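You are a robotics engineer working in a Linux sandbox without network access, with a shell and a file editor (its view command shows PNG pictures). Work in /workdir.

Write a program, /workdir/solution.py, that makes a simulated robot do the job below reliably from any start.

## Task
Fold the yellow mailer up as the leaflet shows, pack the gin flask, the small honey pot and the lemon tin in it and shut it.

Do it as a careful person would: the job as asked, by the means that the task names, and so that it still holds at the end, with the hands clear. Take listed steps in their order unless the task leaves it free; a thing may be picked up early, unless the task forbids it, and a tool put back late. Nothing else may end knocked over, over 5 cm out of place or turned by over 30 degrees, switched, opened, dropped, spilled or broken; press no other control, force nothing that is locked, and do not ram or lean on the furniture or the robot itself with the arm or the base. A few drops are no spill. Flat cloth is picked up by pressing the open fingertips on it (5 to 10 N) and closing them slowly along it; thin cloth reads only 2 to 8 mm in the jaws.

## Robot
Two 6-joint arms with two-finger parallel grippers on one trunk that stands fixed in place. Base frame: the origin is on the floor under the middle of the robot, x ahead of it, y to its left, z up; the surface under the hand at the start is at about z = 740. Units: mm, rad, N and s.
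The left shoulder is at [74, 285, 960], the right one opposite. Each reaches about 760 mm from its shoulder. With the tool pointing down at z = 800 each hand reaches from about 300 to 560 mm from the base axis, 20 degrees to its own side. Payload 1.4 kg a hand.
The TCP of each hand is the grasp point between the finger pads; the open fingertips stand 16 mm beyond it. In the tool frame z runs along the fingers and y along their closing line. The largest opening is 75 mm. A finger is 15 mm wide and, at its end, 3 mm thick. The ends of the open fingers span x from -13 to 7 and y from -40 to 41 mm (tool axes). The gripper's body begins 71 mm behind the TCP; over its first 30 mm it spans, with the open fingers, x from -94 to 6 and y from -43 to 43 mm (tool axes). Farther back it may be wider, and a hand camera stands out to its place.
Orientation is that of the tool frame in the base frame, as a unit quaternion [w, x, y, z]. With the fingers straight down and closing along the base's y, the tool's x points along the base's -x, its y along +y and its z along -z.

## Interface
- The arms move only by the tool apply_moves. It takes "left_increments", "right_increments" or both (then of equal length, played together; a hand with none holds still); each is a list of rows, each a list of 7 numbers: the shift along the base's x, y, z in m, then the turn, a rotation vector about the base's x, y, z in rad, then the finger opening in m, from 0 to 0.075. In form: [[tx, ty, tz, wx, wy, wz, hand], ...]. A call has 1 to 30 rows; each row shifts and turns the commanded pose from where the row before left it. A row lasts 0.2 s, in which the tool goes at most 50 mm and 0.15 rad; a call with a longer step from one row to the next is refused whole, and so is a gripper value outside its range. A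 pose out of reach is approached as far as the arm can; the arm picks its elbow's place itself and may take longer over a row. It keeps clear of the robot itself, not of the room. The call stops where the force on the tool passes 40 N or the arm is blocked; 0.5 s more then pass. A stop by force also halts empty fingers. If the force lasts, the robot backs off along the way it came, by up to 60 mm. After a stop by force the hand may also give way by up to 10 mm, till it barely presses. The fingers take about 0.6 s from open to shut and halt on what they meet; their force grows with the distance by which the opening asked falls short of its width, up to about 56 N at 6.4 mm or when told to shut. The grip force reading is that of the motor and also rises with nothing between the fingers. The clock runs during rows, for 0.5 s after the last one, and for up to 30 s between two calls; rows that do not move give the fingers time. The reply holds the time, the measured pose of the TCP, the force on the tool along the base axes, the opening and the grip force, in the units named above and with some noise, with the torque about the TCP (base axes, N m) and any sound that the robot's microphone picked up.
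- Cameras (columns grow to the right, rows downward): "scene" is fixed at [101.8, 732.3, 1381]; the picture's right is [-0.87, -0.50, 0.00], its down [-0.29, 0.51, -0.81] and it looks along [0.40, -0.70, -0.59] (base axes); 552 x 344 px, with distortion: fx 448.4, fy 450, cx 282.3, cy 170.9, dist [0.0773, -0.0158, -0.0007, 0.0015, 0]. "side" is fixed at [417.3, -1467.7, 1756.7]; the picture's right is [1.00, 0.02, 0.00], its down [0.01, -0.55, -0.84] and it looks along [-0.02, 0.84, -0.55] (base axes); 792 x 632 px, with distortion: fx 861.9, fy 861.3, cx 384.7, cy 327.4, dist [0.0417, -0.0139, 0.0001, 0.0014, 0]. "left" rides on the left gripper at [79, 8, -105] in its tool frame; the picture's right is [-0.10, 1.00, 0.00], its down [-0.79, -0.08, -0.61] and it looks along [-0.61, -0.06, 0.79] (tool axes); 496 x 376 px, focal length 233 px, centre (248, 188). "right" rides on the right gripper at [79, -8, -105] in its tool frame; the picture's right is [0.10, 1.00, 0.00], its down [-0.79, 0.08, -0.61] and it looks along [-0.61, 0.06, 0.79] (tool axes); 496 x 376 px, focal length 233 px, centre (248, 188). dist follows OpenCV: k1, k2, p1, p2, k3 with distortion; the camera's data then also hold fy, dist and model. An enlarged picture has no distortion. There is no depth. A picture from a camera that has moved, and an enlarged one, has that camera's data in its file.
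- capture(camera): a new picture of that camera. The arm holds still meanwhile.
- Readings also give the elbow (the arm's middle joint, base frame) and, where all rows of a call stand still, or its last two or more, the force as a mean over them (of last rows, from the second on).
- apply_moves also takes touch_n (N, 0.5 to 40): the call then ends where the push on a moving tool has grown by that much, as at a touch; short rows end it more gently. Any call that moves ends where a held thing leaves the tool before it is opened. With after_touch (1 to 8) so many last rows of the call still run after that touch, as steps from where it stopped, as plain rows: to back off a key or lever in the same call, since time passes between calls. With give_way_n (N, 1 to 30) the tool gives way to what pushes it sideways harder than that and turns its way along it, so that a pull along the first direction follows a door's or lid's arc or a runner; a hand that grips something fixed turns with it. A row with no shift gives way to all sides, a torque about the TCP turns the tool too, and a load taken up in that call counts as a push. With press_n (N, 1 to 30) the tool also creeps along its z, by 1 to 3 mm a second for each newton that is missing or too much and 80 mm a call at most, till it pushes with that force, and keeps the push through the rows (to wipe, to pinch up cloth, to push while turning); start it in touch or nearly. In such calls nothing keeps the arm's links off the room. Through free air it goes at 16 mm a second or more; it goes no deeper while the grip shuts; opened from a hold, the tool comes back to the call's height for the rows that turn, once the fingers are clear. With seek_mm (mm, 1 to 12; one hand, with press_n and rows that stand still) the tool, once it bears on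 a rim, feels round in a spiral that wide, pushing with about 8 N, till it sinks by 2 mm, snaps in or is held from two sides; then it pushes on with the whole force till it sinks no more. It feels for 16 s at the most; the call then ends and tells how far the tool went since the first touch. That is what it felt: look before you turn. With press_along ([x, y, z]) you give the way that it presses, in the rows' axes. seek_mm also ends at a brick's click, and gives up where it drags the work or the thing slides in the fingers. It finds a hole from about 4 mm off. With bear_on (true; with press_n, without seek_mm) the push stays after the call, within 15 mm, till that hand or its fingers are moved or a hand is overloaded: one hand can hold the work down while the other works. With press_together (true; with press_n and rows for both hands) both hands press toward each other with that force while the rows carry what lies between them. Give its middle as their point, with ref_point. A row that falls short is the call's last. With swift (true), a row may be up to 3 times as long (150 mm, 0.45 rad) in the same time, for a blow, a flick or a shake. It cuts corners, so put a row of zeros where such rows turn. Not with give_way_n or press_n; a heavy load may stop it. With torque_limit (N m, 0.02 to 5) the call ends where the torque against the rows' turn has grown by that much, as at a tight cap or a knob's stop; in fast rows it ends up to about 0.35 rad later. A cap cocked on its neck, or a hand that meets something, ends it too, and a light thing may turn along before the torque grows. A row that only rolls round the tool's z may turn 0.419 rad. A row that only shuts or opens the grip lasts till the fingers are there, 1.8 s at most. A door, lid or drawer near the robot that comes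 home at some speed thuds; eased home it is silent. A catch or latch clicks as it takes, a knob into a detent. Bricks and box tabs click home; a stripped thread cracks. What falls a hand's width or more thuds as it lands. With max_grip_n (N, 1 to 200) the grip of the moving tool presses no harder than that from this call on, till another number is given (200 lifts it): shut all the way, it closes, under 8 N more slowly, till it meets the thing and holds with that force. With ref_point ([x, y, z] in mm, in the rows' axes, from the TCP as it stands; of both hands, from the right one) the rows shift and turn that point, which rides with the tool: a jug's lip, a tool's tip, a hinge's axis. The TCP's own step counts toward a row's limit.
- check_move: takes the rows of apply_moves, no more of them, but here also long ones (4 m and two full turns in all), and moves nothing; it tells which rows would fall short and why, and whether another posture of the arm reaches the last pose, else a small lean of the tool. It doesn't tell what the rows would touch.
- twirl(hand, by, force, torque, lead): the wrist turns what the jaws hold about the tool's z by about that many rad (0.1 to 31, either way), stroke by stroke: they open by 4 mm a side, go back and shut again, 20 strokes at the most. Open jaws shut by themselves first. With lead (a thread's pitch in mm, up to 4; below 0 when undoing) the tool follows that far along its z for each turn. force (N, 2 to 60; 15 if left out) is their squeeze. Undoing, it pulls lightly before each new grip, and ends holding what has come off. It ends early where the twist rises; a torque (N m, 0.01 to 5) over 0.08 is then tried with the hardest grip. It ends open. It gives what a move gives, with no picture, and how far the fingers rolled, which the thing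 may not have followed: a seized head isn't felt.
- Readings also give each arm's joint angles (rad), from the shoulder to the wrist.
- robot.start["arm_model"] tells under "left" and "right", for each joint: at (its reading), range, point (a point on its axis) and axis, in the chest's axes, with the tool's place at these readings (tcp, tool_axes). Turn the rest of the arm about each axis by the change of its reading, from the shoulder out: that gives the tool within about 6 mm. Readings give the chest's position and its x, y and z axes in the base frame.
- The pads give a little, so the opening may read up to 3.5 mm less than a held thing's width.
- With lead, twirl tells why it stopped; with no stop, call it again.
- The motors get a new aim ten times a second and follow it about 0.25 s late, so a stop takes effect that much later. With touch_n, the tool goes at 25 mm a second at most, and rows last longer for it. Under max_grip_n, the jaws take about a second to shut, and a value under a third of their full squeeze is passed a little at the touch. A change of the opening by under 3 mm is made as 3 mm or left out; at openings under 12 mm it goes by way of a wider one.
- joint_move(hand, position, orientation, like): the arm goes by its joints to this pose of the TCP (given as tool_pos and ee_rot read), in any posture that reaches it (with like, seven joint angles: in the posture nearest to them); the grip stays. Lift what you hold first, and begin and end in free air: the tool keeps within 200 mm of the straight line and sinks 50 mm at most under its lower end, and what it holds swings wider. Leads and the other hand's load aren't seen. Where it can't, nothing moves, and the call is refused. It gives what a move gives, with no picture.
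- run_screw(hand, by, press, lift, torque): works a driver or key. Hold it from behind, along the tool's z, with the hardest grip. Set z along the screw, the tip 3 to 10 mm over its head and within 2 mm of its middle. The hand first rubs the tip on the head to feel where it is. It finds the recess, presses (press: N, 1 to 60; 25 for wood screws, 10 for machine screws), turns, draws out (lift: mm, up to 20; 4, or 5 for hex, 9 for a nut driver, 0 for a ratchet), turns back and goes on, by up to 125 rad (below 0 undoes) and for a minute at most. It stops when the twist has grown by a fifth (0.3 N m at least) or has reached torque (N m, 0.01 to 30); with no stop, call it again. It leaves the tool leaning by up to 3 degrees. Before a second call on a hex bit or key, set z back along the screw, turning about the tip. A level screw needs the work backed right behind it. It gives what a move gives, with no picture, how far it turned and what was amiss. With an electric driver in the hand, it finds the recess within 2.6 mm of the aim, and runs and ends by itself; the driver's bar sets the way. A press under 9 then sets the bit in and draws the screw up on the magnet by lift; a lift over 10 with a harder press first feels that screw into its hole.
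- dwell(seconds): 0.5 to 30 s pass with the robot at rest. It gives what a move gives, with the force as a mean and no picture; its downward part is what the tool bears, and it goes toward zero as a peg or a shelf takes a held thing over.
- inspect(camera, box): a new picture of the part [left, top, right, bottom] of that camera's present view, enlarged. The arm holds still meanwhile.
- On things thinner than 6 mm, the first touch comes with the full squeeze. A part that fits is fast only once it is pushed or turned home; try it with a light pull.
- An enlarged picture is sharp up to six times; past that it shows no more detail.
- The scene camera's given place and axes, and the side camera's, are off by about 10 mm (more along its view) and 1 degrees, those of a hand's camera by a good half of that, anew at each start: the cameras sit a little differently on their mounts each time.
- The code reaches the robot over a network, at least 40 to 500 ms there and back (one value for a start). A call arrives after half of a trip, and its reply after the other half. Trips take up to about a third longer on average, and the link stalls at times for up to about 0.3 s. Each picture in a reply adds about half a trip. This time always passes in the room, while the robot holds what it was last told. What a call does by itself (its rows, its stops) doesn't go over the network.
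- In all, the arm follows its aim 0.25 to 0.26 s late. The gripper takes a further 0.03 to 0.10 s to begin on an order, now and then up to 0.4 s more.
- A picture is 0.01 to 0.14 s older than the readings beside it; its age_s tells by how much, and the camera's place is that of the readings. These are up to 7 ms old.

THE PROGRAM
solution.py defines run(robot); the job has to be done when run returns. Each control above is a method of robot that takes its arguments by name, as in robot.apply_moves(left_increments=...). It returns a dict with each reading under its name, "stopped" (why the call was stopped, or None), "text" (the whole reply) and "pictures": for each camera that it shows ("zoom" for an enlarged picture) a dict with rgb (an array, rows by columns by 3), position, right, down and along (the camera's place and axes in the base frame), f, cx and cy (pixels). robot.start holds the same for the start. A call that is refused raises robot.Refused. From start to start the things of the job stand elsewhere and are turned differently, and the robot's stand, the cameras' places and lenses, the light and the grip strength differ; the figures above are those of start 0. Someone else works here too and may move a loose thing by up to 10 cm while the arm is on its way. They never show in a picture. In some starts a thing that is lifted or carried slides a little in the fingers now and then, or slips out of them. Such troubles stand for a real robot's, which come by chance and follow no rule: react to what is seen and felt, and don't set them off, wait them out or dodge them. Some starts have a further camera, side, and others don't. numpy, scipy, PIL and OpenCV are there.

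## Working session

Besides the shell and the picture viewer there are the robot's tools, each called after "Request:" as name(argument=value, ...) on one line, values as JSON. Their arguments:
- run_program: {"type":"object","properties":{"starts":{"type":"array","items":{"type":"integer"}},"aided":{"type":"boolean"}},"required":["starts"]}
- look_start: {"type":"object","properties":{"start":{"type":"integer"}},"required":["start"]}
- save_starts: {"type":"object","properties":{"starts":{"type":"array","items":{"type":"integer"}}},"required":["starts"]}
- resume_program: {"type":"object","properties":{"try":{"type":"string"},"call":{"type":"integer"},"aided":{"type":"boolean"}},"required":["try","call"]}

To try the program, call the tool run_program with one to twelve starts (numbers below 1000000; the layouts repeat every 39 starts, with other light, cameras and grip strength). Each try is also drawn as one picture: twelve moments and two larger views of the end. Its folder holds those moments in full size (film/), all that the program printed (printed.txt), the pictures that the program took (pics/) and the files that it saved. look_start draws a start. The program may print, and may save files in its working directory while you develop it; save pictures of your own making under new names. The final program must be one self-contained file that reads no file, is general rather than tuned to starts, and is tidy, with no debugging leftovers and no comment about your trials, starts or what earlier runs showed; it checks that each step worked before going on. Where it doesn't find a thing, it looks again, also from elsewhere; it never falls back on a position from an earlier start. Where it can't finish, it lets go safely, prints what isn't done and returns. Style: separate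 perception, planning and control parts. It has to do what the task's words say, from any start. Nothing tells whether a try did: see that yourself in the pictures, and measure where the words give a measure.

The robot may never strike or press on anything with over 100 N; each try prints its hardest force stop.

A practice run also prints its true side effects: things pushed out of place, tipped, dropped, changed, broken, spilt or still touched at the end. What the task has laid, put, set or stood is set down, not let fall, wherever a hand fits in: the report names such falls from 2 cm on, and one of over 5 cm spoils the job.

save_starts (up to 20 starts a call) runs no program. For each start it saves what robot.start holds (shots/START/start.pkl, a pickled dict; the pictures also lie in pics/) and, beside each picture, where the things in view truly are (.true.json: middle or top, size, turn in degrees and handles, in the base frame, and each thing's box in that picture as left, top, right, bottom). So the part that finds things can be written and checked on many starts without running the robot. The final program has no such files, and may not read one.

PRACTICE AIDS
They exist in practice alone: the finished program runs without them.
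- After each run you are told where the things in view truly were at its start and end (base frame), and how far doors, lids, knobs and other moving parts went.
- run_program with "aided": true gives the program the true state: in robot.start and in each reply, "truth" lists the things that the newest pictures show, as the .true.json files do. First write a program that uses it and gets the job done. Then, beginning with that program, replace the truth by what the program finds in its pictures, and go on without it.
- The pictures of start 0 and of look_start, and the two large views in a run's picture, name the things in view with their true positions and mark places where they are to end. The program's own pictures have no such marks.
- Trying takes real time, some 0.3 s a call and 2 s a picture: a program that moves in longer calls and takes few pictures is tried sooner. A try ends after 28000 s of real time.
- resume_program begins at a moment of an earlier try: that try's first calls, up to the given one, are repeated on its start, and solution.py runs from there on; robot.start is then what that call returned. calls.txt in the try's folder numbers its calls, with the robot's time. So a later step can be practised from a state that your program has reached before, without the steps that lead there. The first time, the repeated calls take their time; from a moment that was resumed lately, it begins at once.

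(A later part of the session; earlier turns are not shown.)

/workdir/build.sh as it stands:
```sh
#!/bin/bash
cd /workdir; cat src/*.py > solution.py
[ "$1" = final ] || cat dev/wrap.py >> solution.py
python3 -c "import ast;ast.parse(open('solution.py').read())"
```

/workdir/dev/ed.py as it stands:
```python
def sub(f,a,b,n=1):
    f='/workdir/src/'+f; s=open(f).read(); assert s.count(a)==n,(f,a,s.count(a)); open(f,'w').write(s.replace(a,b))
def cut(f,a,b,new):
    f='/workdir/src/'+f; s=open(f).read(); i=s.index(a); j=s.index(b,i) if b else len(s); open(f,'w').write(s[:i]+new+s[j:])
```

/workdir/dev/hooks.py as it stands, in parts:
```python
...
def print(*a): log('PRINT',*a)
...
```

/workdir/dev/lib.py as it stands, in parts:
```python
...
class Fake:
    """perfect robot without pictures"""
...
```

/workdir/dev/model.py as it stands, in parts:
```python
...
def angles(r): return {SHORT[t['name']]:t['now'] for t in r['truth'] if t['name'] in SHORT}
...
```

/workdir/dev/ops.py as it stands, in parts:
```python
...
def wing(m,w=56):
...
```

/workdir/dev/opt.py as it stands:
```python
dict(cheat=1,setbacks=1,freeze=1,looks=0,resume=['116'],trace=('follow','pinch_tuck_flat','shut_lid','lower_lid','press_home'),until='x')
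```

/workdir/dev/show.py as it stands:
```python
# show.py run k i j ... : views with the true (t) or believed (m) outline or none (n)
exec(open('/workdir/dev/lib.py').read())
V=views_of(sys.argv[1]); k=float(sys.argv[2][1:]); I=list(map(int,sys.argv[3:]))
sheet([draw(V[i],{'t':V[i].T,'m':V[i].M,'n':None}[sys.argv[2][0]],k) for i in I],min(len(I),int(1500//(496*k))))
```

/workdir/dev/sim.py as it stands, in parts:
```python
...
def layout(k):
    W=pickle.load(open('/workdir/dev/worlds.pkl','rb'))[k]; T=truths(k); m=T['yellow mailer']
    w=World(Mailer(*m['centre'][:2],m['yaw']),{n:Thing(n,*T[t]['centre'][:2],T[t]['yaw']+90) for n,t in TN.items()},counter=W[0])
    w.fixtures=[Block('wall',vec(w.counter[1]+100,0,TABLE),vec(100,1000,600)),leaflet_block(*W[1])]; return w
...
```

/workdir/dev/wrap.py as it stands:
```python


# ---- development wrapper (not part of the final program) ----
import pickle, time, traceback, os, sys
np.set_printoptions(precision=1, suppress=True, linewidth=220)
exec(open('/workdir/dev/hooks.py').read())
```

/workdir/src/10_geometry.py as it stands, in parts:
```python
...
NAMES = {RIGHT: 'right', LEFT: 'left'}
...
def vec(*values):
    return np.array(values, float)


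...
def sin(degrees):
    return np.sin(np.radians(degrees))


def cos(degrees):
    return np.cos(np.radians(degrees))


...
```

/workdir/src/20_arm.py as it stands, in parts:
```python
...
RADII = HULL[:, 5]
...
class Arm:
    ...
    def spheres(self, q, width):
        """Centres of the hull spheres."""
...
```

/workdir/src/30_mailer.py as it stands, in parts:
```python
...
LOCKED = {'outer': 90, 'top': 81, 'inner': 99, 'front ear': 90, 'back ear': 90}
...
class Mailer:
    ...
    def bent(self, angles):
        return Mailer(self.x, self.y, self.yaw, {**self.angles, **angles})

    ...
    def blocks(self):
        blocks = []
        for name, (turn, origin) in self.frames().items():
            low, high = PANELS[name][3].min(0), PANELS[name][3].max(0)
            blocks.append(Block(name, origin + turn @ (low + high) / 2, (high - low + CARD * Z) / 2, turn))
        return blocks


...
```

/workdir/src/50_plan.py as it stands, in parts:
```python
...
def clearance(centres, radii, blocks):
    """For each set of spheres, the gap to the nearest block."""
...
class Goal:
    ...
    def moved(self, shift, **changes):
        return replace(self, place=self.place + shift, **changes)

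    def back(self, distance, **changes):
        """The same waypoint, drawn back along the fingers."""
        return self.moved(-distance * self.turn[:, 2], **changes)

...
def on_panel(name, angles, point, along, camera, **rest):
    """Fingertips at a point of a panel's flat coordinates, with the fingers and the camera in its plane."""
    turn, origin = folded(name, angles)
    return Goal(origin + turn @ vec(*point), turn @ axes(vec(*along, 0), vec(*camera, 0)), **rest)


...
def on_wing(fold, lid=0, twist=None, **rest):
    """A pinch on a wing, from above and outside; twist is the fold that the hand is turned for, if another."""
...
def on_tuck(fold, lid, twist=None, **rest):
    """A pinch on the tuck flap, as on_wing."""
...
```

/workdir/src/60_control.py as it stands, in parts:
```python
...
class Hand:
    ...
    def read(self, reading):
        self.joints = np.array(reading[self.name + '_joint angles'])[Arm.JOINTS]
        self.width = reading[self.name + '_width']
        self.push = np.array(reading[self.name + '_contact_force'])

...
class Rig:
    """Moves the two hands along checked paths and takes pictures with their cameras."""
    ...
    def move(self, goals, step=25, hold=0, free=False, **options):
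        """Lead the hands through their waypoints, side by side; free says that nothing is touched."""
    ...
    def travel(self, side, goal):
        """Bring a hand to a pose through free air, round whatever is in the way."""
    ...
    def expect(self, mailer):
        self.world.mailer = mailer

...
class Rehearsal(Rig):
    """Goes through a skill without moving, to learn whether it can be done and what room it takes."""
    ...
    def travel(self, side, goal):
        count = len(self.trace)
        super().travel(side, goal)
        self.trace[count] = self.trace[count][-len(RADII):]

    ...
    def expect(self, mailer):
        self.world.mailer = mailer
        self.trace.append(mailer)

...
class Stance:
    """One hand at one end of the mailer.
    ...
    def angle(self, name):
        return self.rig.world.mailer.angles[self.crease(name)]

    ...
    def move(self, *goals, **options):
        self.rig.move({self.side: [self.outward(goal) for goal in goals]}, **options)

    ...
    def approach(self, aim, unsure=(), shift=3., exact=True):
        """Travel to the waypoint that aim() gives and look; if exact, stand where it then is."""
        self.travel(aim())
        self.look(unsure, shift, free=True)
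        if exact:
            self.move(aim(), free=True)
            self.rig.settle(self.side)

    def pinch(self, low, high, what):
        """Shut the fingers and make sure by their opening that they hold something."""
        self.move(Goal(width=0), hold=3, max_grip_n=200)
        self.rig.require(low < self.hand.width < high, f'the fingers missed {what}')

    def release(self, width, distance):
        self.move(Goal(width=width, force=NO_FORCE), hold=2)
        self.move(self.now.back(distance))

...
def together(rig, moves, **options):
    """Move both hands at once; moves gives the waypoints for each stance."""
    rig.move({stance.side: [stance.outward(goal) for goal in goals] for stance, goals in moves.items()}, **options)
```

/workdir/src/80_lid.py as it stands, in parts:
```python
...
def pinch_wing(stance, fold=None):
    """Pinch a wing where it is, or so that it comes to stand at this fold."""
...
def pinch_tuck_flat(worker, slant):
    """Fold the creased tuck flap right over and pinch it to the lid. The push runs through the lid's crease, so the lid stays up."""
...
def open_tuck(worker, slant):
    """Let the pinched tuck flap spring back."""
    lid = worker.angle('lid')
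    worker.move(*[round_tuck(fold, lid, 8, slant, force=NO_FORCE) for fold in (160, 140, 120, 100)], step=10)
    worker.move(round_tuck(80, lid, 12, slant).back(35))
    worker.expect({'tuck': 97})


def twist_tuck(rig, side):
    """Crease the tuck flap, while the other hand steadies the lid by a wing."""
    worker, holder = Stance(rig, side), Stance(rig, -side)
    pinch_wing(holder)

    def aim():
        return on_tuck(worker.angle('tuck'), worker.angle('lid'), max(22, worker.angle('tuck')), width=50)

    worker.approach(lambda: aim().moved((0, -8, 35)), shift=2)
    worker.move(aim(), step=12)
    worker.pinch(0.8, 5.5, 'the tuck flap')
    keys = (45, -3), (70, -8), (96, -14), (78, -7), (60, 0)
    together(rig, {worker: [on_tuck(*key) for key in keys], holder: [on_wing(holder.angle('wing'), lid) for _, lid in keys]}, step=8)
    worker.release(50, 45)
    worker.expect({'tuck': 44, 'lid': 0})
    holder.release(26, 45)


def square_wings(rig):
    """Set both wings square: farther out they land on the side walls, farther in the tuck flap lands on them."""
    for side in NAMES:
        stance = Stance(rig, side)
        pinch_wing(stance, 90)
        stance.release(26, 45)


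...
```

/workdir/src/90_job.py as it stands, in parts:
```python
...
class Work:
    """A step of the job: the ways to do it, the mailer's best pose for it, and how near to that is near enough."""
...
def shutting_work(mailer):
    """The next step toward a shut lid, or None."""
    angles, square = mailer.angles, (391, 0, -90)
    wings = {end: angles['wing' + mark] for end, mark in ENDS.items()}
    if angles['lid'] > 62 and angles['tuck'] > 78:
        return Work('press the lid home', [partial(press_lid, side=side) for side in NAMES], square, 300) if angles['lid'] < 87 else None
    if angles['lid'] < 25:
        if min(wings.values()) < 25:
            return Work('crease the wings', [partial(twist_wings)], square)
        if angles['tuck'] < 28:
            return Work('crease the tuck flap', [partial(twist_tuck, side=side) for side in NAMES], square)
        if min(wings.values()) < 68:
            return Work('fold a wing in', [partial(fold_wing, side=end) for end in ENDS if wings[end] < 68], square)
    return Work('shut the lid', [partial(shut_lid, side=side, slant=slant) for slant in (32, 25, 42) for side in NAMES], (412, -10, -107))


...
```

```bash
cd /workdir && cat > dev/c4.py <<'EOF'
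exec(open('/workdir/dev/sim.py').read().split("if __name__")[0])
def state(ang):
    r=Rig(Fake(12)); r.world=layout(12); r.world.things={}; r.world.fixtures=r.world.fixtures[:1]
    r.world.mailer=r.world.mailer.bent({**{n+e:a for e in 'RL' for n,a in LOCKED.items()},'front':90,'back':90,**ang}); return r
def why(r,sk,pose,tight=False):
    h=Rehearsal(r,vec(*pose))
    if tight: h.ROOM,h.SPARE=0.035,3
    try: sk(h); return 'ok'
    except Infeasible as e: return str(e)[-22:]+str([f.lineno if f.name in('shut_lid',) else f.name[:10] for f in traceback.extract_tb(e.__traceback__)][1:4])
if __name__=='__main__':
  r=state({'wingR':43,'wingL':43,'tuck':44})
  for pose in (391,0,-90),(400,0,-90),(410,0,-90),(420,0,-90):
    print(pose,[why(r,partial(fold_wing,side=s),pose) for s in (1,-1)],why(r,partial(twist_wings),pose),why(r,partial(twist_tuck,side=1),pose))
EOF
python3 dev/c4.py; grep -n "^def arm_gap" -A10 src/50_plan.py
```

```text
(391, 0, -90) ["bot with its left hand['fold_wing', 'release', 'move']", "ot with its right hand['fold_wing', 'release', 'move']"] ok ok
(400, 0, -90) ['ok', 'ok'] ok ok
(410, 0, -90) ['ok', 'ok'] ok ok
(420, 0, -90) ['ok', 'ok'] ok ok
40:def arm_gap(a, b):
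41-    """The gap between the hulls of the two arms, less what the robot keeps free round the wrists."""
42-    radii = RADII + 11 * (HULL[:, 0] > 0)
43-    squares = (a * a).sum(-1)[..., :, None] + (b * b).sum(-1)[..., None, :] - 2 * a @ np.swapaxes(b, -1, -2)
44-    return (np.sqrt(np.maximum(squares, 0)) - radii[:, None] - radii).min((-1, -2))
45-
46-
47-def body_gap(arm, q):
48-    """At these joint readings, the hand's gap to the zones round trunk and shoulder that the robot keeps it out of."""
49-    place, turn = arm.pose(q)
50-    centres, radii = place[..., None, :] + arm.guard[:, :3] @ np.swapaxes(turn, -1, -2), arm.guard[:, 3]
```

```bash
cd /workdir && sed -i 's/angles, square = mailer.angles, (391, 0, -90)/angles, square = mailer.angles, (402, 0, -90)/' src/90_job.py && echo "dict(cheat=1,setbacks=1,freeze=1,looks=0,resume=['110'],trace=('square_wings','pinch_tuck_flat','shut_lid','lower_lid','press_home'),until='x')" > dev/opt.py && ./build.sh && python3 dev/sim.py v 12 2>&1 | tail -7 | cut -c1-150
```

```text
   slide_by_side s=-1 e=-1 p=46 p=[402.   0. -90.] 0.1s
   twist_wings  0.1s
   twist_tuck s=1 0.1s
   fold_wing s=1 0.1s
   fold_wing s=-1 0.1s
   slide_by_side s=1 e=1 p=46 p=[ 412.  -10. -107.] 0.2s
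   shut_lid s=1 s=32 0.2s
```

Request:
resume_program(try="110_start29", call=520, aided=true)

```text
start 29: the program ran to its end; ended at 1414 s after 125 calls; force stops 0; side effects: kit box lid is still touched; kit box flap is still touched; kit box left side is still touched; kit box left inner is still touched; picture: runs/118_start29/film.png
truly, at the start (base frame, mm): yellow mailer middle [401.0, -20.0, 741.0], turned -76.0 degrees; gin flask middle [346.0, 313.0, 751.0], turned -55.0 degrees; yellow mailer inside top [405.0, -19.0, 743.0], turned -76.0 degrees; small honey pot middle [472.0, -344.0, 756.0], turned 55.0 degrees; lemon tin middle [394.0, -281.0, 749.0], turned 110.0 degrees; yellow mailer left front ear middle [295.0, 71.0, 741.0], turned to -0.0 degrees (shut 90.0, open 0.0); yellow mailer left outer wall middle [372.0, 99.0, 741.0], turned to -0.0 degrees (shut 90.0, open 0.0); yellow mailer left wall top middle [364.0, 130.0, 741.0], turned to 0.0 degrees (shut 90.0, open 0.0); yellow mailer left inner wall middle [357.0, 161.0, 741.0], turned to 0.0 degrees (shut 90.0, open 0.0); yellow mailer right front ear middle [349.0, -150.0, 741.0], turned to -0.0 degrees (shut 90.0, open 0.0); yellow mailer front wall middle [321.0, -40.0, 741.0], turned to 0.0 degrees (shut 90.0, open 0.0); yellow mailer left back ear middle [453.0, 110.0, 741.0], turned to 0.0 degrees (shut 90.0, open 0.0); yellow mailer right inner wall middle [445.0, -201.0, 741.0], turned to 0.0 degrees (shut 90.0, open 0.0); yellow mailer right wall top middle [438.0, -170.0, 741.0], turned to 0.0 degrees (shut 90.0, open 0.0); yellow mailer right outer wall middle [430.0, -139.0, 741.0], turned to -0.0 degrees (shut 90.0, open 0.0); yellow mailer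 back wall middle [482.0, 0.0, 741.0], turned to -0.0 degrees (shut 90.0, open 0.0)
truly, at the end (base frame, mm): yellow mailer middle [425.0, -1.0, 741.0], turned -106.0 degrees; gin flask middle [452.0, 12.0, 754.0], turned 163.0 degrees; yellow mailer inside top [429.0, -3.0, 743.0], turned -106.0 degrees; small honey pot middle [408.0, 43.0, 759.0], turned 23.0 degrees; lemon tin middle [395.0, -27.0, 752.0], turned 77.0 degrees; yellow mailer left front ear middle [421.0, 94.0, 769.0], turned to 89.5 degrees (shut 90.0, open 0.0); yellow mailer left wall top middle [450.0, 85.0, 800.0], turned to 80.2 degrees (shut 90.0, open 0.0); yellow mailer left inner wall middle [449.0, 82.0, 772.0], turned to 100.2 degrees (shut 90.0, open 0.0); yellow mailer left outer wall middle [451.0, 88.0, 771.0], turned to 89.7 degrees (shut 90.0, open 0.0); yellow mailer tuck flap middle [481.0, -18.0, 879.0], turned to 172.0 degrees (shut 90.0, open 0.0); yellow mailer lid middle [482.0, -18.0, 852.0], turned to -5.0 degrees (shut 90.0, open 0.0); yellow mailer left lid wing middle [485.0, 68.0, 854.0], turned to 87.5 degrees (shut 90.0, open 0.0); yellow mailer front wall middle [373.0, 14.0, 770.0], turned to 89.6 degrees (shut 90.0, open 0.0); yellow mailer right lid wing middle [439.0, -91.0, 854.0], turned to 89.1 degrees (shut 90.0, open 0.0); yellow mailer back wall middle [477.0, -17.0, 771.0], turned to 89.7 degrees (shut 90.0, open 0.0); yellow mailer right wall top middle [400.0, -88.0, 800.0], turned to 80.4 degrees (shut 90.0, open 0.0)
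truly, parts that move: yellow mailer left front ear turns from 90 (shut) to 0 (open) degrees: -0 at the start, -0 to 89.7 on the way, 89.5 at the end; yellow mailer left outer wall turns from 90 (shut) to 0 (open) degrees: -0 at the start, -0 to 90.2 on the way, 89.7 at the end; yellow mailer left wall top turns from 90 (shut) to 0 (open) degrees: 0 at the start, 0 to 80.3 on the way, 80.2 at the end; yellow mailer left inner wall turns from 90 (shut) to 0 (open) degrees: 0 at the start, 0 to 100.7 on the way, 100.2 at the end; yellow mailer right front ear turns from 90 (shut) to 0 (open) degrees: -0 at the start, -0 to 89.5 on the way, 89.5 at the end; yellow mailer front wall turns from 90 (shut) to 0 (open) degrees: 0 at the start, 0 to 89.6 on the way, 89.6 at the end; yellow mailer left back ear turns from 90 (shut) to 0 (open) degrees: 0 at the start, 0 to 89.5 on the way, 89.5 at the end; yellow mailer right inner wall turns from 90 (shut) to 0 (open) degrees: 0 at the start, 0 to 100.6 on the way, 98.8 at the end
```

```bash
cd /workdir && cat runs/118_start29/log.txt | cut -c1-150 | tail -22
```

```text
 589 v11 STOCK q0.89 [400.   3. -91.] err[ 0.6 -2.8 -0.1]  | lid=-1 tuck=40 wR=94 wL=101 flask[-21.  22.  12.]y-1 pot[-38. -28.  18.] tin[ 32. -22.  1
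589 DO slide_by_side s=1 e=1 p=46 p=[ 412.  -10. -107.] 0.2s
 606 v15 STOCK q0.89 [ 411.   -5. -106.] err[ 2.2 -2.6  0.2]  | lid=-1 tuck=40 wR=94 wL=101 flask[-20.  22.  12.]y-1 pot[-37. -28.  18.] tin[ 34. -21.
606 DO shut_lid s=1 s=32 0.2s
  . 614 square_w r 81,38,124 lag 1,-2,-1 w25.9 box -2,4,-1 front=90 back=90 tuck=40 feR=90 beR=90 oR=90 tR=80 iR=99 wR=89 feL=90 beL=90 oL=90 tL=80 iL
  . 615 square_w r 80,-2,144 lag 2,-1,0 w25.9 
  . 623 square_w l -82,39,121 lag 0,-2,1 w25.9 box -0,6,2 wL=88
  . 624 square_w l -82,-1,141 lag -0,-2,3 w25.9 
  . 631 shut_lid l -89,-11,36 lag -1,-1,-0 w8.6 box -1,5,0
  . 636 pinch_tu r -5,53,189 lag 0,-2,4 w33.0 box 1,3,-0
  . 637 pinch_tu r -5,52,188 lag 0,-5,-2 w39.0  lid=2 tuck=42
  . 638 pinch_tu r -6,50,183 lag 1,-5,-4 w43.0  lid=5 tuck=44
  . 639 pinch_tu r -6,51,177 lag 2,-7,-6 w46.1  lid=7 tuck=49
  . 640 pinch_tu r -7,49,169 lag 3,-5,-6 w46.1  tuck=67
  . 641 pinch_tu r -6,46,166 lag 2,-3,-11 w43.0  lid=9 tuck=76
  . 642 pinch_tu r -6,46,165 lag 2,-3,-17 w37.1  tuck=78
  . 643 pinch_tu r -5,50,163 lag 0,-6,-22 w29.3  lid=4 tuck=90
  . 644 pinch_tu r -6,62,159 lag 2,-12,-22 w13.0  lid=-8 tuck=121
  . 645 pinch_tu r -7,62,160 lag 3,-12,-22 w2.1  lid=-5 tuck=172
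PRINT Setback while trying to shut the lid: the fingers missed the folded tuck flap.
   at ['shut_lid:2392', 'pinch_tuck_flat:2323', 'pinch:1761', 'require:1613'] front=90 back=90 lid=-5 tuck=172 feR=90 beR=90 oR=90 tR=80 iR=99 wR=89 f
END calls 645 cpu 4 clock 1414.3
```

```bash
cd /workdir
cat > /tmp/e.py <<'EOF'
exec(open('/workdir/dev/ed.py').read())
cut('80_lid.py','def twist_tuck','def square_wings','''def fold_tuck(rig, side, slant):
    """Twist the tuck flap over and squeeze it flat, while the other hand steadies the lid by a wing."""
    worker, holder = Stance(rig, side), Stance(rig, -side)
    pinch_wing(holder)

    def aim():
        return on_tuck(worker.angle('tuck'), worker.angle('lid'), max(22, worker.angle('tuck')), width=50)

    if worker.angle('tuck') < 38:
        worker.approach(lambda: aim().moved((0, -8, 35)), shift=2)
        worker.move(aim(), step=12)
        worker.pinch(0.8, 5.5, 'the tuck flap')
        keys = (45, -3), (70, -8), (96, -14), (78, -7), (60, 0)
        together(rig, {worker: [on_tuck(*key) for key in keys], holder: [on_wing(holder.angle('wing'), lid) for _, lid in keys]}, step=8)
        worker.release(50, 45)
        worker.expect({'tuck': 44, 'lid': 0})
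    pinch_tuck_flat(worker, slant)
    open_tuck(worker, slant)
    holder.release(26, 45)


''')
sub('90_job.py','''        if angles['tuck'] < 28:
            return Work('crease the tuck flap', [partial(twist_tuck, side=side) for side in NAMES], square)''','''        if angles['tuck'] < 64:
            return Work('fold the tuck flap in', [partial(fold_tuck, side=side, slant=slant) for slant in (35, 45) for side in NAMES], square)''')
EOF
python3 /tmp/e.py; ./build.sh
```

```text
(no output)
```

Request:
resume_program(try="110_start29", call=520, aided=true)

```text
start 29: the program ran to its end; ended at 1514 s after 170 calls; force stops 0; side effects: none; picture: runs/119_start29/film.png
truly, at the start (base frame, mm): yellow mailer middle [401.0, -20.0, 741.0], turned -76.0 degrees; gin flask middle [346.0, 313.0, 751.0], turned -55.0 degrees; yellow mailer inside top [405.0, -19.0, 743.0], turned -76.0 degrees; small honey pot middle [472.0, -344.0, 756.0], turned 55.0 degrees; lemon tin middle [394.0, -281.0, 749.0], turned 110.0 degrees; yellow mailer left front ear middle [295.0, 71.0, 741.0], turned to -0.0 degrees (shut 90.0, open 0.0); yellow mailer left outer wall middle [372.0, 99.0, 741.0], turned to -0.0 degrees (shut 90.0, open 0.0); yellow mailer left wall top middle [364.0, 130.0, 741.0], turned to 0.0 degrees (shut 90.0, open 0.0); yellow mailer left inner wall middle [357.0, 161.0, 741.0], turned to 0.0 degrees (shut 90.0, open 0.0); yellow mailer right front ear middle [349.0, -150.0, 741.0], turned to -0.0 degrees (shut 90.0, open 0.0); yellow mailer front wall middle [321.0, -40.0, 741.0], turned to 0.0 degrees (shut 90.0, open 0.0); yellow mailer left back ear middle [453.0, 110.0, 741.0], turned to 0.0 degrees (shut 90.0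, open 0.0); yellow mailer right inner wall middle [445.0, -201.0, 741.0], turned to 0.0 degrees (shut 90.0, open 0.0); yellow mailer right wall top middle [438.0, -170.0, 741.0], turned to 0.0 degrees (shut 90.0, open 0.0); yellow mailer right outer wall middle [430.0, -139.0, 741.0], turned to -0.0 degrees (shut 90.0, open 0.0); yellow mailer back wall middle [482.0, 0.0, 741.0], turned to -0.0 degrees (shut 90.0, open 0.0)
truly, at the end (base frame, mm): yellow mailer middle [437.0, -30.0, 741.0], turned -108.0 degrees; gin flask middle [466.0, -16.0, 754.0], turned 162.0 degrees; yellow mailer inside top [441.0, -31.0, 743.0], turned -108.0 degrees; small honey pot middle [423.0, 16.0, 759.0], turned 20.0 degrees; lemon tin middle [403.0, -50.0, 752.0], turned 77.0 degrees; yellow mailer right lid wing middle [411.0, -107.0, 819.0], turned to 92.2 degrees (shut 90.0, open 0.0); yellow mailer right wall top middle [409.0, -116.0, 800.0], turned to 80.0 degrees (shut 90.0, open 0.0); yellow mailer left lid wing middle [462.0, 48.0, 819.0], turned to 90.6 degrees (shut 90.0, open 0.0); yellow mailer tuck flap middle [402.0, -18.0, 847.0], turned to 103.6 degrees (shut 90.0, open 0.0); yellow mailer left wall top middle [465.0, 56.0, 800.0], turned to 80.5 degrees (shut 90.0, open 0.0); yellow mailer right outer wall middle [408.0, -119.0, 771.0], turned to 89.6 degrees (shut 90.0, open 0.0); yellow mailer right inner wall middle [410.0, -112.0, 772.0], turned to 99.2 degrees (shut 90.0, open 0.0); yellow mailer lid middle [450.0, -34.0, 834.0], turned to 47.0 degrees (shut 90.0, open 0.0); yellow mailer left outer wall middle [466.0, 59.0, 771.0], turned to 89.6 degrees (shut 90.0, open 0.0); yellow mailer front wall middle [386.0, -13.0, 770.0], turned to 89.5 degrees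 (shut 90.0, open 0.0); yellow mailer back wall middle [488.0, -46.0, 771.0], turned to 91.2 degrees (shut 90.0, open 0.0)
truly, parts that move: yellow mailer left front ear turns from 90 (shut) to 0 (open) degrees: -0 at the start, -0 to 90 on the way, 89.5 at the end; yellow mailer left outer wall turns from 90 (shut) to 0 (open) degrees: -0 at the start, -0 to 90.4 on the way, 89.6 at the end; yellow mailer left wall top turns from 90 (shut) to 0 (open) degrees: 0 at the start, 0 to 80.6 on the way, 80.5 at the end; yellow mailer left inner wall turns from 90 (shut) to 0 (open) degrees: 0 at the start, 0 to 99.9 on the way, 98.7 at the end; yellow mailer right front ear turns from 90 (shut) to 0 (open) degrees: -0 at the start, -0 to 89.9 on the way, 89.5 at the end; yellow mailer front wall turns from 90 (shut) to 0 (open) degrees: 0 at the start, 0 to 89.7 on the way, 89.5 at the end; yellow mailer left back ear turns from 90 (shut) to 0 (open) degrees: 0 at the start, 0 to 89.5 on the way, 89.5 at the end; yellow mailer right inner wall turns from 90 (shut) to 0 (open) degrees: 0 at the start, 0 to 100.8 on the way, 99.2 at the end
```

```bash
cd /workdir && cat runs/119_start29/log.txt | sed 's/front=90.*iR=[0-9]*//;s/flask.*//' | cut -c1-130
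```

```text
RESUME /workdir/runs/110_start29/s520.pkl 0.0020
520 DO fold_tuck s=1 s=35 0.1s
  . 541 pinch_tu r -4,49,190 lag 0,-3,1 w33.9 box -1,2,-0  wR=40 feL=90 beL=90 oL=90 tL=80 iL=100 wL=41
  . 542 pinch_tu r -5,50,190 lag 1,-6,-5 w40.0  tuck=51
  . 543 pinch_tu r -6,52,184 lag 2,-10,-6 w43.8  tuck=58
  . 544 pinch_tu r -7,52,179 lag 3,-10,-9 w46.7  tuck=68
  . 545 pinch_tu r -7,50,170 lag 3,-9,-9 w46.9  tuck=87
  . 546 pinch_tu r -6,49,162 lag 2,-8,-9 w41.9  tuck=100
  . 547 pinch_tu r -6,50,153 lag 2,-9,-7 w35.8  tuck=123
  . 548 pinch_tu r -3,44,135 lag -1,-2,4 w28.0 box -0,4,1 tuck=141
  . 549 pinch_tu r -3,48,134 lag -1,0,3 w12.8 box 0,1,-0 tuck=162
  . 550 pinch_tu r -2,50,134 lag -2,-2,3 w6.1  tuck=172
 558 v4 STOCK q0.89 [397.  -1. -91.] err[ 0.2 -3.4 -0.2] wL=46/41 | lid=1 tuck=103 wR=40 wL=41 
558 DO fold_wing s=1 0.1s
 584 v8 STOCK q0.91 [398.   0. -91.] err[-0.6 -2.5 -0. ] wL=46/41 | lid=0 tuck=100 wR=94 wL=41 
584 DO fold_wing s=-1 0.1s
 608 v12 STOCK q0.91 [398.  -2. -91.] err[ 0.4 -3.2  0.2]  | lid=1 tuck=93 wR=93 wL=94 
608 DO slide_by_side s=1 e=1 p=46 p=[ 412.  -10. -107.] 0.2s
 627 v17 STOCK q0.89 [ 412.  -21. -109.] err[ 1.1 -3.   0.5] wL=113/94 | lid=1 tuck=93 wR=93 wL=94 
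627 DO shut_lid s=1 s=32 0.2s
  . 634 square_w r 85,35,120 lag -3,0,2 w25.9 box 2,16,3 tuck=101 wR=92 wL=94
  . 635 square_w r 81,-6,143 lag 1,1,-1 w25.9 
  638 v19 look pinch_wing l q0.45/175 d[-0.9  3.   1.1] tip[0. 0. 0.] err[ -3.2 -12.7  -2.1] 
  . 643 square_w l -81,38,123 lag -1,-1,-1 w25.9 box 2,21,-2 lid=-2 tuck=103 wL=91
  . 644 square_w l -79,-1,145 lag -3,-1,-0 w25.9 
  . 651 shut_lid l -88,-12,37 lag -2,-0,-1 w8.6 box 2,10,0
  . 658 pinch_tu r -4,45,159 lag 0,-0,0 w45.0 box 2,6,-0
  . 659 pinch_tu r -4,44,155 lag 0,0,-3 w41.0  tuck=110
  . 660 pinch_tu r -4,43,145 lag -1,1,-0 w33.9  lid=0 tuck=126
  . 661 pinch_tu r -3,45,142 lag -1,0,-3 w25.9  tuck=136
  . 662 pinch_tu r -4,52,141 lag 0,-0,-4 w9.8  tuck=163
  . 663 pinch_tu r -4,52,141 lag -0,-1,-3 w5.1  tuck=172
  . 664 shut_lid l -89,-13,37 lag -1,-3,-1 w29.6 
  . 665 shut_lid l -90,-47,65 lag -0,-1,2 w29.6 
  . 668 lower_li r -3,4,124 lag -1,0,1 w5.1  back=91 lid=34
  . 669 lower_li r -3,-8,111 lag -2,-0,2 w5.1  lid=47
  . 670 lower_li r -3,-17,100 lag -1,-1,0 w5.1  lid=57
  . 671 lower_li r -4,-23,86 lag -1,-2,-0 w5.1  lid=68
  . 679 shut_lid l -45,-21,91 lag 3,1,2 w0.0 box -1,4,-0
  . 680 shut_lid r -8,-26,83 lag -1,1,3 w14.4  tuck=152
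  . 681 shut_lid r 28,-81,107 lag 1,1,1 w13.8  tuck=104
  . 685 press_ho l -39,-25,70 lag 13,-1,-11 w0.0 box 1,5,0 lid=81 tuck=98
  . 686 press_ho l -31,-22,110 lag 4,-4,0 w0.0  lid=58 tuck=104
 690 v24 STOCK q0.87 [ 423.  -28. -108.] err[ 1.4 -4.6  0.2] lid=54/47 wR=0/92 | lid=47 tuck=104 wR=92 wL=91 
PRINT Setback while trying to shut the lid: no way was found to shut the lid.
   at ['plan:99', 'plan:2560', 'plan_work:2532', 'require:1613']  wR=92 feL=90 beL=90 oL=90 tL=80 iL=99 wL=91
END calls 690 cpu 14 clock None
```

```bash
cd /workdir && cat src/78_pack.py; sed -n 120,166p src/30_mailer.py; python3 dev/show.py 119_start29 n1.5 12 17
```

```text
# ======================================================================================
# Skills: packing
# ======================================================================================

PACKING_PITCHES = {'flask': (10, 0, 20), 'pot': (16,), 'tin': (19,)}


def stow(stance, turn, x, way):
    """Lower the held thing into the mailer at this x, along the given y and z of its foot, and let go of it."""
    hand, name = stance.hand, stance.hand.load.thing.name
    goals = [Goal((x, y, z), turn, 0, at=hand.load.foot) for y, z in way]
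    stance.approach(lambda: goals[0])
    stance.keep_clear(goals, ('lid', 'tuck', 'wing'), fingers=False)
    stance.keep_clear(goals, ('inner', 'top'))
    for goal in goals[1:]:
        stance.move(goal, step=8)
        if stance.lag()[2] < -7:
            stance.move(goals[0], step=10)
            raise Setback(f'the {name} does not get down to the floor of the mailer')
    width, hand.load = hand.load.thing.size[1] + 10, None
    stance.rig.world.packed[name] = vec(x * stance.end, way[-1][0])
    stance.move(Goal(width=width), hold=3)
    stance.move(stance.now.moved((0, -3, 72)), step=15)


def pack_flask(rig, side, grip):
    """Lay the flask along the middle of the floor, with room beside its cap."""
    rest(rig, -side)
    pick(rig, side, 'flask', *grip)
    stow(Stance(rig, side), facing(90, grip[1], -4), 20 if grip[0] == 0 else -20, [(-7, 72), (-3, 30), (-2, 12), (-2, 1)])


def make_room(rig, side, pitch):
    """Put the fingers between the flask and the front wall and spread them, which slides the flask to the back."""
    stance, x = Stance(rig, side), rig.world.packed['flask'][0]
    entry = Goal((1.35 * x * side, -27, 75), facing(90, pitch, 10), 0)
    stance.approach(lambda: entry)
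    stance.keep_clear([entry, entry.moved((0, 5, -63), width=30)], ('lid', 'tuck', 'wing', 'inner', 'top'))
    stance.move(entry.moved((0, -9, -43)), entry.moved((0, -9, -63)), step=8)
    blocked = stance.lag()[2] < -7
    if not blocked:
        stance.move(*[entry.moved((0, -9 + 13.5 * share, -63), width=30 * share) for share in np.linspace(0.2, 1, 5)], hold=2)
        rig.world.packed['flask'] = vec(x, 25)
    stance.move(entry.moved((0, -3, -60), width=0), entry, step=12)
    rig.require(not blocked, 'there is no gap before the flask')


def pack_round(rig, side, name, grip):
    """Stand the pot before the flask's body, or lay the tin before its neck."""
    body = np.sign(rig.world.packed['flask'][0]) * side
    rest(rig, -side)
    pick(rig, side, name, *grip)
    if name == 'pot':
        stow(Stance(rig, side), facing(0, grip[1]), 35 * body, [(-24, 72), (-28, 36), (-28, 14), (-24, 4), (-24, 0.5)])
    else:
        stow(Stance(rig, side), facing(0, grip[1]), -35 * body, [(-21, 72), (-20, 36), (-20, 14), (-19, 0.5)])
        return [PANELS[name][3] @ turn.T + origin for name, (turn, origin) in self.frames().items()]

    def grid(self):
        return np.vstack([GRIDS[name] @ turn.T + origin for name, (turn, origin) in self.frames().items()])

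    def rim(self):
        """Points round all panels, for keeping the card clear of other things."""
        return np.vstack([np.vstack([o, (o + np.roll(o, 1, 0)) / 2]) for o in self.outlines()] + [self.grid()])

    def blocks(self):
        blocks = []
        for name, (turn, origin) in self.frames().items():
            low, high = PANELS[name][3].min(0), PANELS[name][3].max(0)
            blocks.append(Block(name, origin + turn @ (low + high) / 2, (high - low + CARD * Z) / 2, turn))
        return blocks


SIZES = {'flask': vec(108, 54, 23), 'pot': vec(41, 41, 33), 'tin': vec(52, 52, 19)}


@dataclass
class Thing:
    """One of the things to pack, by the middle of its foot; the flask's cap points along its yaw."""
    name: str
    x: float
    y: float
    yaw: float = 0.
    floor: float = TABLE

    @property
    def foot(self):
        return vec(self.x, self.y, self.floor)

    @property
    def size(self):
        return SIZES[self.name]

    def block(self):
        return Block(self.name, self.foot + self.size[2] / 2 * Z, self.size / 2, about(Z, self.yaw))


def leaflet_block(x, y, yaw, width=420):
    """The leaning leaflet and its prop, by the corner on the counter at the robot's right."""
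    turn = about(Z, yaw) @ about(Y, 36)
    half = vec(70, width / 2, 165)
    return Block('leaflet', vec(x, y, TABLE) + turn @ half, half, turn)
```

View /workdir/v/a.png

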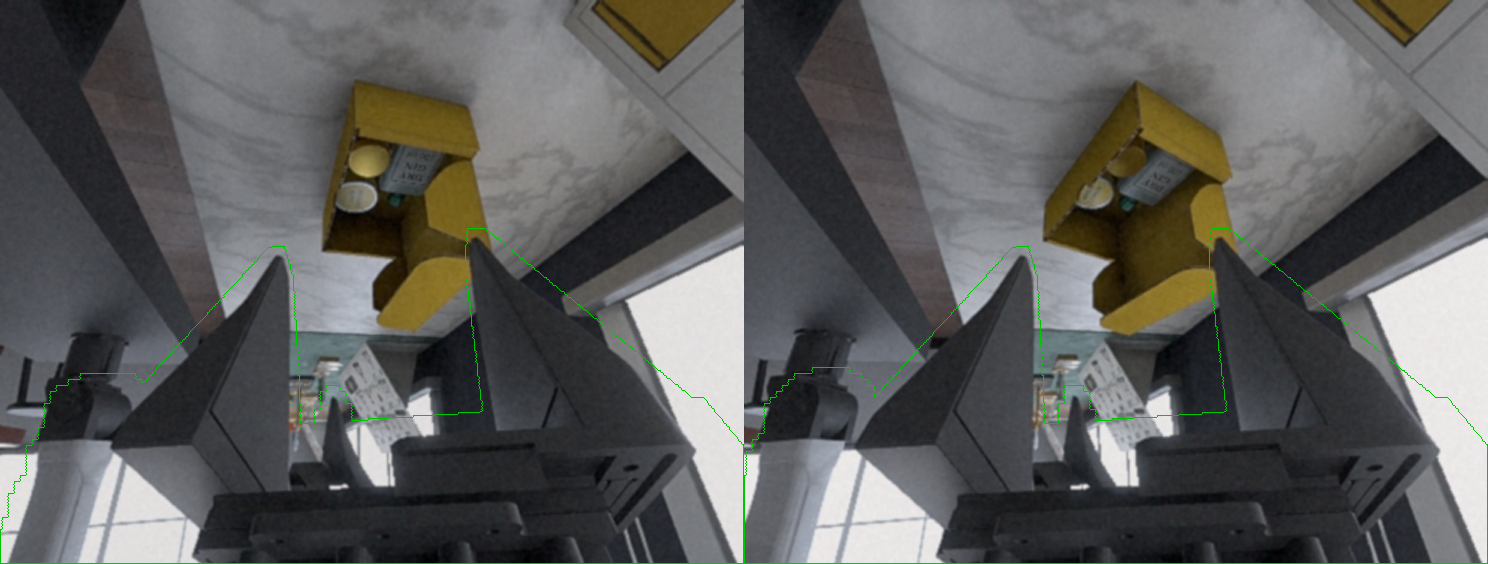

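```bash
cd /workdir
grep -n "^HULL" -B3 -A16 src/20_arm.py; cat > dev/c5.py <<'EOF'
exec(open('/workdir/dev/c4.py').read().split("if __name__")[0])
r=state({'wingR':95,'wingL':95,'tuck':105})
for pose in (412,-10,-107),(402,0,-90),(430,0,-90):
 for s0,sl,dep in (176,62,100),(160,62,104),(150,62,104),(160,70,104),(150,55,104),(145,50,102):
  def ow(**k): return on_panel('wingR',{'back':90,'wingR':90},(dep,s0,0),(-sin(sl),-cos(sl)),(cos(sl),-sin(sl)),width=36)
  out=[]
  for side in 1,-1:
    def sk(h):
        st=Stance(h,side); st.travel(ow().back(50)); st.move(ow())
        sp=st.hand.spheres(st.hand.q,36); B=h.world.mailer.blocks()
        out.append([round(float(clearance(sp,RADII,[b for b in B if b.name.startswith(n)]))) for n in ('tuck',('top','front','inner'))])
    out.append(why(r,sk,pose)[:22])
  print(pose,s0,sl,out)
EOF
python3 dev/c5.py
```

```text
23-    return np.vstack([single, paired, paired * [1, -1, 1, -1, 1, 1]])
24-
25-
26:HULL = hull_spheres()
27-RADII = HULL[:, 5]
28-FINGER = HULL[:, 1] != 0
29-GUARD = np.array([(x, s * y, z, 20.) for s in (1, -1) for x, y, z in
30-                  ((-1, 37, -13), (-1, 47, -50), (0, 54, -75), (-79, 55, -75), (-60, 43, -53))])
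31-GUARDED = Block('guarded', vec(0, 0, 653), vec(156, 420, 200))
32-
33-
34-class Arm:
35-    """Closed-form kinematics of one arm. Poses are those of the point between the fingertips."""
36-    JOINTS = [0, 1, 3, 4, 5, 6]
37-    LOW = vec(-2.583, -1.536, 0.035, -1.536, 0.035, -2.059)
38-    HIGH = vec(3.019, 2.059, 3.054, 1.536, 3.107, 2.059)
39-    UPPER, FORE, BEND, WRIST = 264.0, np.hypot(60, 245), np.arctan2(60, 245), 74.0
40-    HAND = vec(44, 0, 166.35 + TIP)
41-
42-    def __init__(self, side):Traceback (most recent call last):
  File "/workdir/dev/c5.py", line 1, in <module>
    exec(open('/workdir/dev/c4.py').read().split("if __name__")[0])
    ~~~~^^^^^^^^^^^^^^^^^^^^^^^^^^^^^^^^^^^^^^^^^^^^^^^^^^^^^^^^^^^
  File "<string>", line 1
    exec(open('/workdir/dev/sim.py').read().split("
                                                  ^
SyntaxError: unterminated string literal (detected at line 1)
```

```bash
cd /workdir && sed -n 8,23p src/20_arm.py; sed -i '1s/.*/exec(open("\/workdir\/dev\/c4.py").read().rsplit("if __name__",1)[0])/' dev/c5.py; python3 dev/c5.py
```

```text
TRUNK = Block('trunk', vec(0, 0, 638), vec(150, 420, 200))


def hull_spheres():
    """Spheres round a hand and forearm: link, finger, x, y, z, radius, and pairs in y."""
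    single = [(0, 0, -44, 0, -116, 30), (0, 0, -44, 0, -151, 31), (0, 0, -44, 0, -186, 32),
              (0, 0, 87, 0, -132, 18), (0, 0, 45, 0, -132, 8), (0, 0, 10, 0, -132, 8),
              (0, 0, -85, 0, -111, 14), (1, 0, 70, 0, -76, 34), (1, 0, 35, 0, -72, 30),
              (1, 0, 65, 0, -45, 32), (1, 0, -4, 0, -3, 47), (2, 0, -45, 0, 20, 45),
              (2, 0, -100, 0, 35, 42), (2, 0, -160, 0, 40, 42)]
    paired = [(0, 1, 0, 1, -5, 5), (0, 1, -3, 2, -15, 7), (0, 1, -8, 3, -26, 11), (0, 1, -12, 5, -51, 15),
              (0, 1, -45, 8, -61, 13), (0, 1, -85, 6, -71, 12), (0, 1, -5, 10, -74, 12),
              (0, 0, -5, 28, -88, 15), (0, 0, -84, 30, -88, 15), (0, 0, -44, 28, -88, 15),
              (1, 0, 9, 8, 0, 42)]
    paired = np.array(paired, float)
    return np.vstack([single, paired, paired * [1, -1, 1, -1, 1, 1]])
(412, -10, -107) 176 62 [[-6, 60], 'ok', [-6, 60], 'ok']
(412, -10, -107) 160 62 [[-1, 44], 'ok', [-1, 44], 'ok']
(412, -10, -107) 150 62 [[1, 35], 'ok', [1, 35], 'ok']
(412, -10, -107) 160 70 [[6, 44], 'ok', [6, 44], 'ok']
(412, -10, -107) 150 55 [[-1, 35], 'ok', [-1, 35], 'ok']
(412, -10, -107) 145 50 [[-3, 31], 'ok', [-3, 31], 'ok']
(402, 0, -90) 176 62 [[-6, 60], 'ok', [-6, 60], 'ok']
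(402, 0, -90) 160 62 [[-1, 44], 'ok', [-1, 44], 'ok']
(402, 0, -90) 150 62 [[1, 35], 'ok', [1, 35], 'ok']
(402, 0, -90) 160 70 [[6, 44], 'ok', [6, 44], 'ok']
(402, 0, -90) 150 55 [[-1, 35], 'ok', [-1, 35], 'ok']
(402, 0, -90) 145 50 [[-3, 31], 'ok', [-3, 31], 'ok']
(430, 0, -90) 176 62 [[-6, 60], 'ok', [-6, 60], 'ok']
(430, 0, -90) 160 62 [[-1, 44], 'ok', [-1, 44], 'ok']
(430, 0, -90) 150 62 [[1, 35], 'ok', [1, 35], 'ok']
(430, 0, -90) 160 70 [[6, 44], 'ok', [6, 44], 'ok']
(430, 0, -90) 150 55 [[-1, 35], 'ok', [-1, 35], 'ok']
(430, 0, -90) 145 50 [[-3, 31], 'ok', [-3, 31], 'ok']
```

```bash
cd /workdir && sed -i 's/for s0,sl,dep in .*/for s0,sl,dep in (160,74,104),(152,72,104),(160,78,104),(152,78,104),(168,82,104):/; s/^for pose in .*/for pose in (412,-10,-107),(402,0,-90):/' dev/c5.py; python3 dev/c5.py
```

```text
(412, -10, -107) 160 74 [[9, 43], 'ok', [9, 43], 'ok']
(412, -10, -107) 152 72 [[5, 36], 'ok', [5, 36], 'ok']
(412, -10, -107) 160 78 [[12, 42], 'ok', [12, 42], 'ok']
(412, -10, -107) 152 78 [[9, 35], 'ok', [9, 35], 'ok']
(412, -10, -107) 168 82 [[11, 37], 'ok', 'left hand cannot reach']
(402, 0, -90) 160 74 [[9, 43], 'ok', [9, 43], 'ok']
(402, 0, -90) 152 72 [[5, 36], 'ok', [5, 36], 'ok']
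(402, 0, -90) 160 78 [[12, 42], 'ok', [12, 42], 'ok']
(402, 0, -90) 152 78 [[9, 35], 'ok', [9, 35], 'ok']
(402, 0, -90) 168 82 [[11, 37], 'ok', [11, 37], 'ok']
```

```bash
cd /workdir && cat src/42_track.py src/70_survey.py src/72_things.py
```

```text
# ======================================================================================
# Perception: following the mailer as it is folded
# ======================================================================================

def doubts(mailer, shift=3., crease=3.):
    """How far the pose and the folded creases may be from where they are thought to be."""
    raised, held = mailer.angles['back'] > 20, mailer.held()
    creases = {name: crease if abs(angle) > 3 else crease / 3 for name, angle in mailer.angles.items()
               if name not in held and (abs(angle) > 3 or raised and 'lid' in lineage(name))}
    return dict(x=shift, y=shift, yaw=shift / 2, **creases)


def explained(mailer, options, views):
    """For each set of crease angles, how much yellow (mm2) it explains, less the rest that it would cover."""
    moved = np.array([any(name in lineage(panel) for name in options[0]) for panel in PANELS])
    shapes = [list(itertools.compress(mailer.bent(option).outlines(), moved)) for option in options]
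    still = list(itertools.compress(mailer.outlines(), ~moved))
    total = np.zeros(len(options))
    for view in views:
        evidence = view.evidence * (1 - view.silhouette(still)) * (view.depth(mailer.centre) / view.focal) ** 2
        total += [evidence[view.silhouette(shape) > 0].sum() for shape in shapes]
    return total


def rethink(mailer, views):
    """Refold, crease by crease, whatever the views clearly show to stand otherwise."""
    def best(options):
        changes = np.array([max(abs(angle - mailer.angles[name]) for name, angle in option.items()) for option in options])
        return mailer.bent(options[np.argmax(explained(mailer, options, views) - np.minimum(15 * changes, 150) - 2 * changes)])

    for name in CREASES:
        if name.startswith('outer'):
            chain = [name, 'top' + name[-1], 'inner' + name[-1]]
            shapes = [[mailer.angles[link] for link in chain], (0, 0, 0), (0, 16, 0), (45, 45, 0), (50, 55, 57), (90, 81, 99)]
            mailer = best([dict(zip(chain, shape)) for shape in shapes])
        if name not in mailer.held():
            most = 110 if 'ear' in name or 'wing' in name or name == 'tuck' else 95
            mailer = best([{name: angle} for angle in (mailer.angles[name], *range(0, most + 1, 9))])
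    return mailer.bent(mailer.held())


def reconstruct(mailer, views):
    """The mailer's pose and all its creases, from views of the whole of it; gives the fit."""
    fit = Fit(mailer, doubts(mailer, 7, 7), views, wobble=2)
    if fit.quality < 0.55:
        moved, _ = search_mailer(mailer, views, (130, 130, 45))
        fit = max(fit, Fit(moved, doubts(moved, 7, 7), views, wobble=2), key=lambda each: each.found)
    for _ in range(2):
        refolded = rethink(fit.mailer, views)
        if refolded.angles == fit.mailer.angles:
            break
        fit = Fit(refolded, doubts(refolded, 4, 5), views, wobble=2)
    return fit

# ======================================================================================
# Skills: looking round
# ======================================================================================

def rest(rig, side):
    rig.travel(side, resting(side))


def sweep_counter(rig, yaw=0):
    """Views that together cover the whole counter."""
    views = []
    for side in (LEFT, RIGHT):
        for place, pitch in (((290, 250, 930), -14), ((340, 270, 1000), 26)):
            with contextlib.suppress(Infeasible):
                rig.travel(side, Goal(vec(*place) * [1, -side, 1], tool(side * yaw, pitch), OPEN))
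                views.append(rig.view(side))
    return views


def circle_blank(rig, side):
    """Views of the flat blank from postures as unlike each other as can be."""
    arm, views = ARMS[side], []
    places, turns = viewpoints(arm, rig.world.mailer.centre, attitudes(side, 0, 15), (230, 300))
    q, room = arm.solve(places, turns)
    clear = (places + turns @ arm.camera[0])[:, 0] > TRUNK.half[0] - 40
    q = q[(room > 0.12) & clear & (rig.router(side, OPEN).gaps(q) > 30)]
    stops = [rig.hands[side].q]
    for _ in range(7 * bool(len(q))):
        stops.append(q[norm(q[:, None] - stops).min(1).argmax()])
    del stops[0]
    while stops:
        stop = stops.pop(int(norm(stops - rig.hands[side].q).argmin()))
        with contextlib.suppress(Infeasible):
            rig.travel(side, Goal(*arm.pose(stop), (OPEN, 40)[len(views) % 2]))
            views.append(rig.view(side))
    rest(rig, side)
    return views


def survey(rig):
    """Find the blank, calibrate both arms on it, and find all else on the counter."""
    world = rig.world
    world.fixtures = [leaflet_block(410, -60, 0, 900), Block('unseen', vec(500, 0, TABLE), vec(400, 900, 50))]
    first = [rig.view(side, rig.robot.start['pictures'][name]) for side, name in NAMES.items()]
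    for yaw in (0, 20, -20):
        wide, first = first + sweep_counter(rig, yaw), []
        world.mailer, _ = search_mailer(Mailer(400, 0, 0), wide, (220, 260, 180))
        mailer = calibrate(world.mailer, wide + circle_blank(rig, LEFT) + circle_blank(rig, RIGHT))
        if mailer:
            break
    rig.require(mailer, 'the flat mailer was not found')
    for hand in rig.hands.values():
        hand.rebase(OPEN)
    world.mailer, world.counter = mailer, find_counter(wide)
    leaflet = find_leaflet(mailer, wide) or find_leaflet(mailer, sweep_counter(rig, -20))
    world.fixtures = [Block('wall', vec(world.counter[1] + 100, 0, TABLE), vec(100, 1000, 600))] + [leaflet] * bool(leaflet)
    world.things = find_things(SIZES, wide, world)
    seek_things(rig)


def seek_things(rig):
    """Look all over the counter for the things whose place is not known."""
    world = rig.world
    for yaw in (0, 25, -25):
        missing = [name for name in world.unpacked() if name not in world.things]
        if missing:
            world.things.update(find_things(missing, sweep_counter(rig, yaw), world))


def step_back(rig, side):
    """Bring a hand to its own side of the mailer, where it sees all of it."""
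    arm, centre = ARMS[side], rig.world.mailer.centre
    places, turns = viewpoints(arm, centre + 20 * Z, attitudes(side, 62, 25), (400, 440))
    q, room = arm.solve(places, turns)
    aside = (side * (centre[1] - places[:, 1]) > 130) & ((places + turns @ arm.camera[0])[:, 0] > TRUNK.half[0] - 30)
    for k in np.flatnonzero((room > 0.1) & aside & (rig.router(side, OPEN).gaps(q) > 30))[:4]:
        with contextlib.suppress(Infeasible):
            return rig.travel(side, Goal(places[k], turns[k], OPEN))
    rest(rig, side)


def take_stock(rig):
    """Step back with both hands and see how the mailer and the things stand."""
    world = rig.world
    try:
        step_back(rig, RIGHT)
        step_back(rig, LEFT)
    except Infeasible:
        step_back(rig, LEFT)
        step_back(rig, RIGHT)
    views = [rig.view(side) for side in NAMES]
    for view in views:
        view.discount(world.solids(mailer=False))
    fit = reconstruct(world.mailer, views)
    world.mailer = fit.mailer
    colours = [Colours(view, world) for view in views]
    for name, thing in list(world.things.items()):
        if any(c.misses(thing) for c in colours) and max(c.match(thing)[0] for c in colours) < 0.4:
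            del world.things[name]
    seek_things(rig)


# ======================================================================================
# Skills: handling the things
# ======================================================================================

GRIP_FORCE = {'flask': 35, 'pot': 22, 'tin': 22}


def pick(rig, side, name, yaw, pitch):
    """Take a thing from the counter and lift it a little."""
    world, hand = rig.world, rig.hands[side]
    for _ in range(3):
        rig.travel(side, grasp_of(world.things[name], yaw, pitch).back(65))
        if rig.spot(side, name) < 12:
            break
    thing = world.things[name]
    grasp = grasp_of(thing, yaw, pitch)
    rig.move({side: grasp.back(32)}, free=True)
    rig.settle(side)
    rig.keep_clear(side, [grasp.back(distance) for distance in (24, 12, 0)], world.solids(but=name))
    rig.move({side: grasp}, step=12)
    rig.move({side: Goal(width=0)}, hold=5, max_grip_n=GRIP_FORCE[name])
    rig.require(abs(hand.width + 1 - thing.size[1]) < 4.5, f'the fingers missed the {name}')
    hand.load = Load(world.things.pop(name), *rig.pose(side))
    rig.move({side: hand.goal.moved(20 * Z)}, step=10)


def set_down(rig, side, foot, turn):
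    """Carry the held thing low over the counter and set it down with its foot at this place."""
    hand = rig.hands[side]
    load, goal = hand.load, Goal(foot, turn, 0, at=hand.load.foot)
    rig.travel(side, goal.moved(20 * Z))
    rig.settle(side, 3)
    rig.move({side: goal.moved(-Z)}, step=5, hold=1)
    hand.load = None
    rig.move({side: Goal(width=min(OPEN, load.thing.size[1] + 20))}, hold=3)
    rig.move({side: hand.goal.back(55)})


def park(rig, side, name, grip, target, yaw):
    """Move a thing to another place on the counter."""
    pick(rig, side, name, *grip)
    set_down(rig, side, target.foot, grasp_of(target, yaw, grip[1]).turn)
    rig.world.things[name] = target


def put_back(rig, side):
    """Return the held thing to where it was taken from."""
    load = rig.hands[side].load
    set_down(rig, side, load.thing.foot, load.turn)
    rig.world.things[load.thing.name] = load.thing
```

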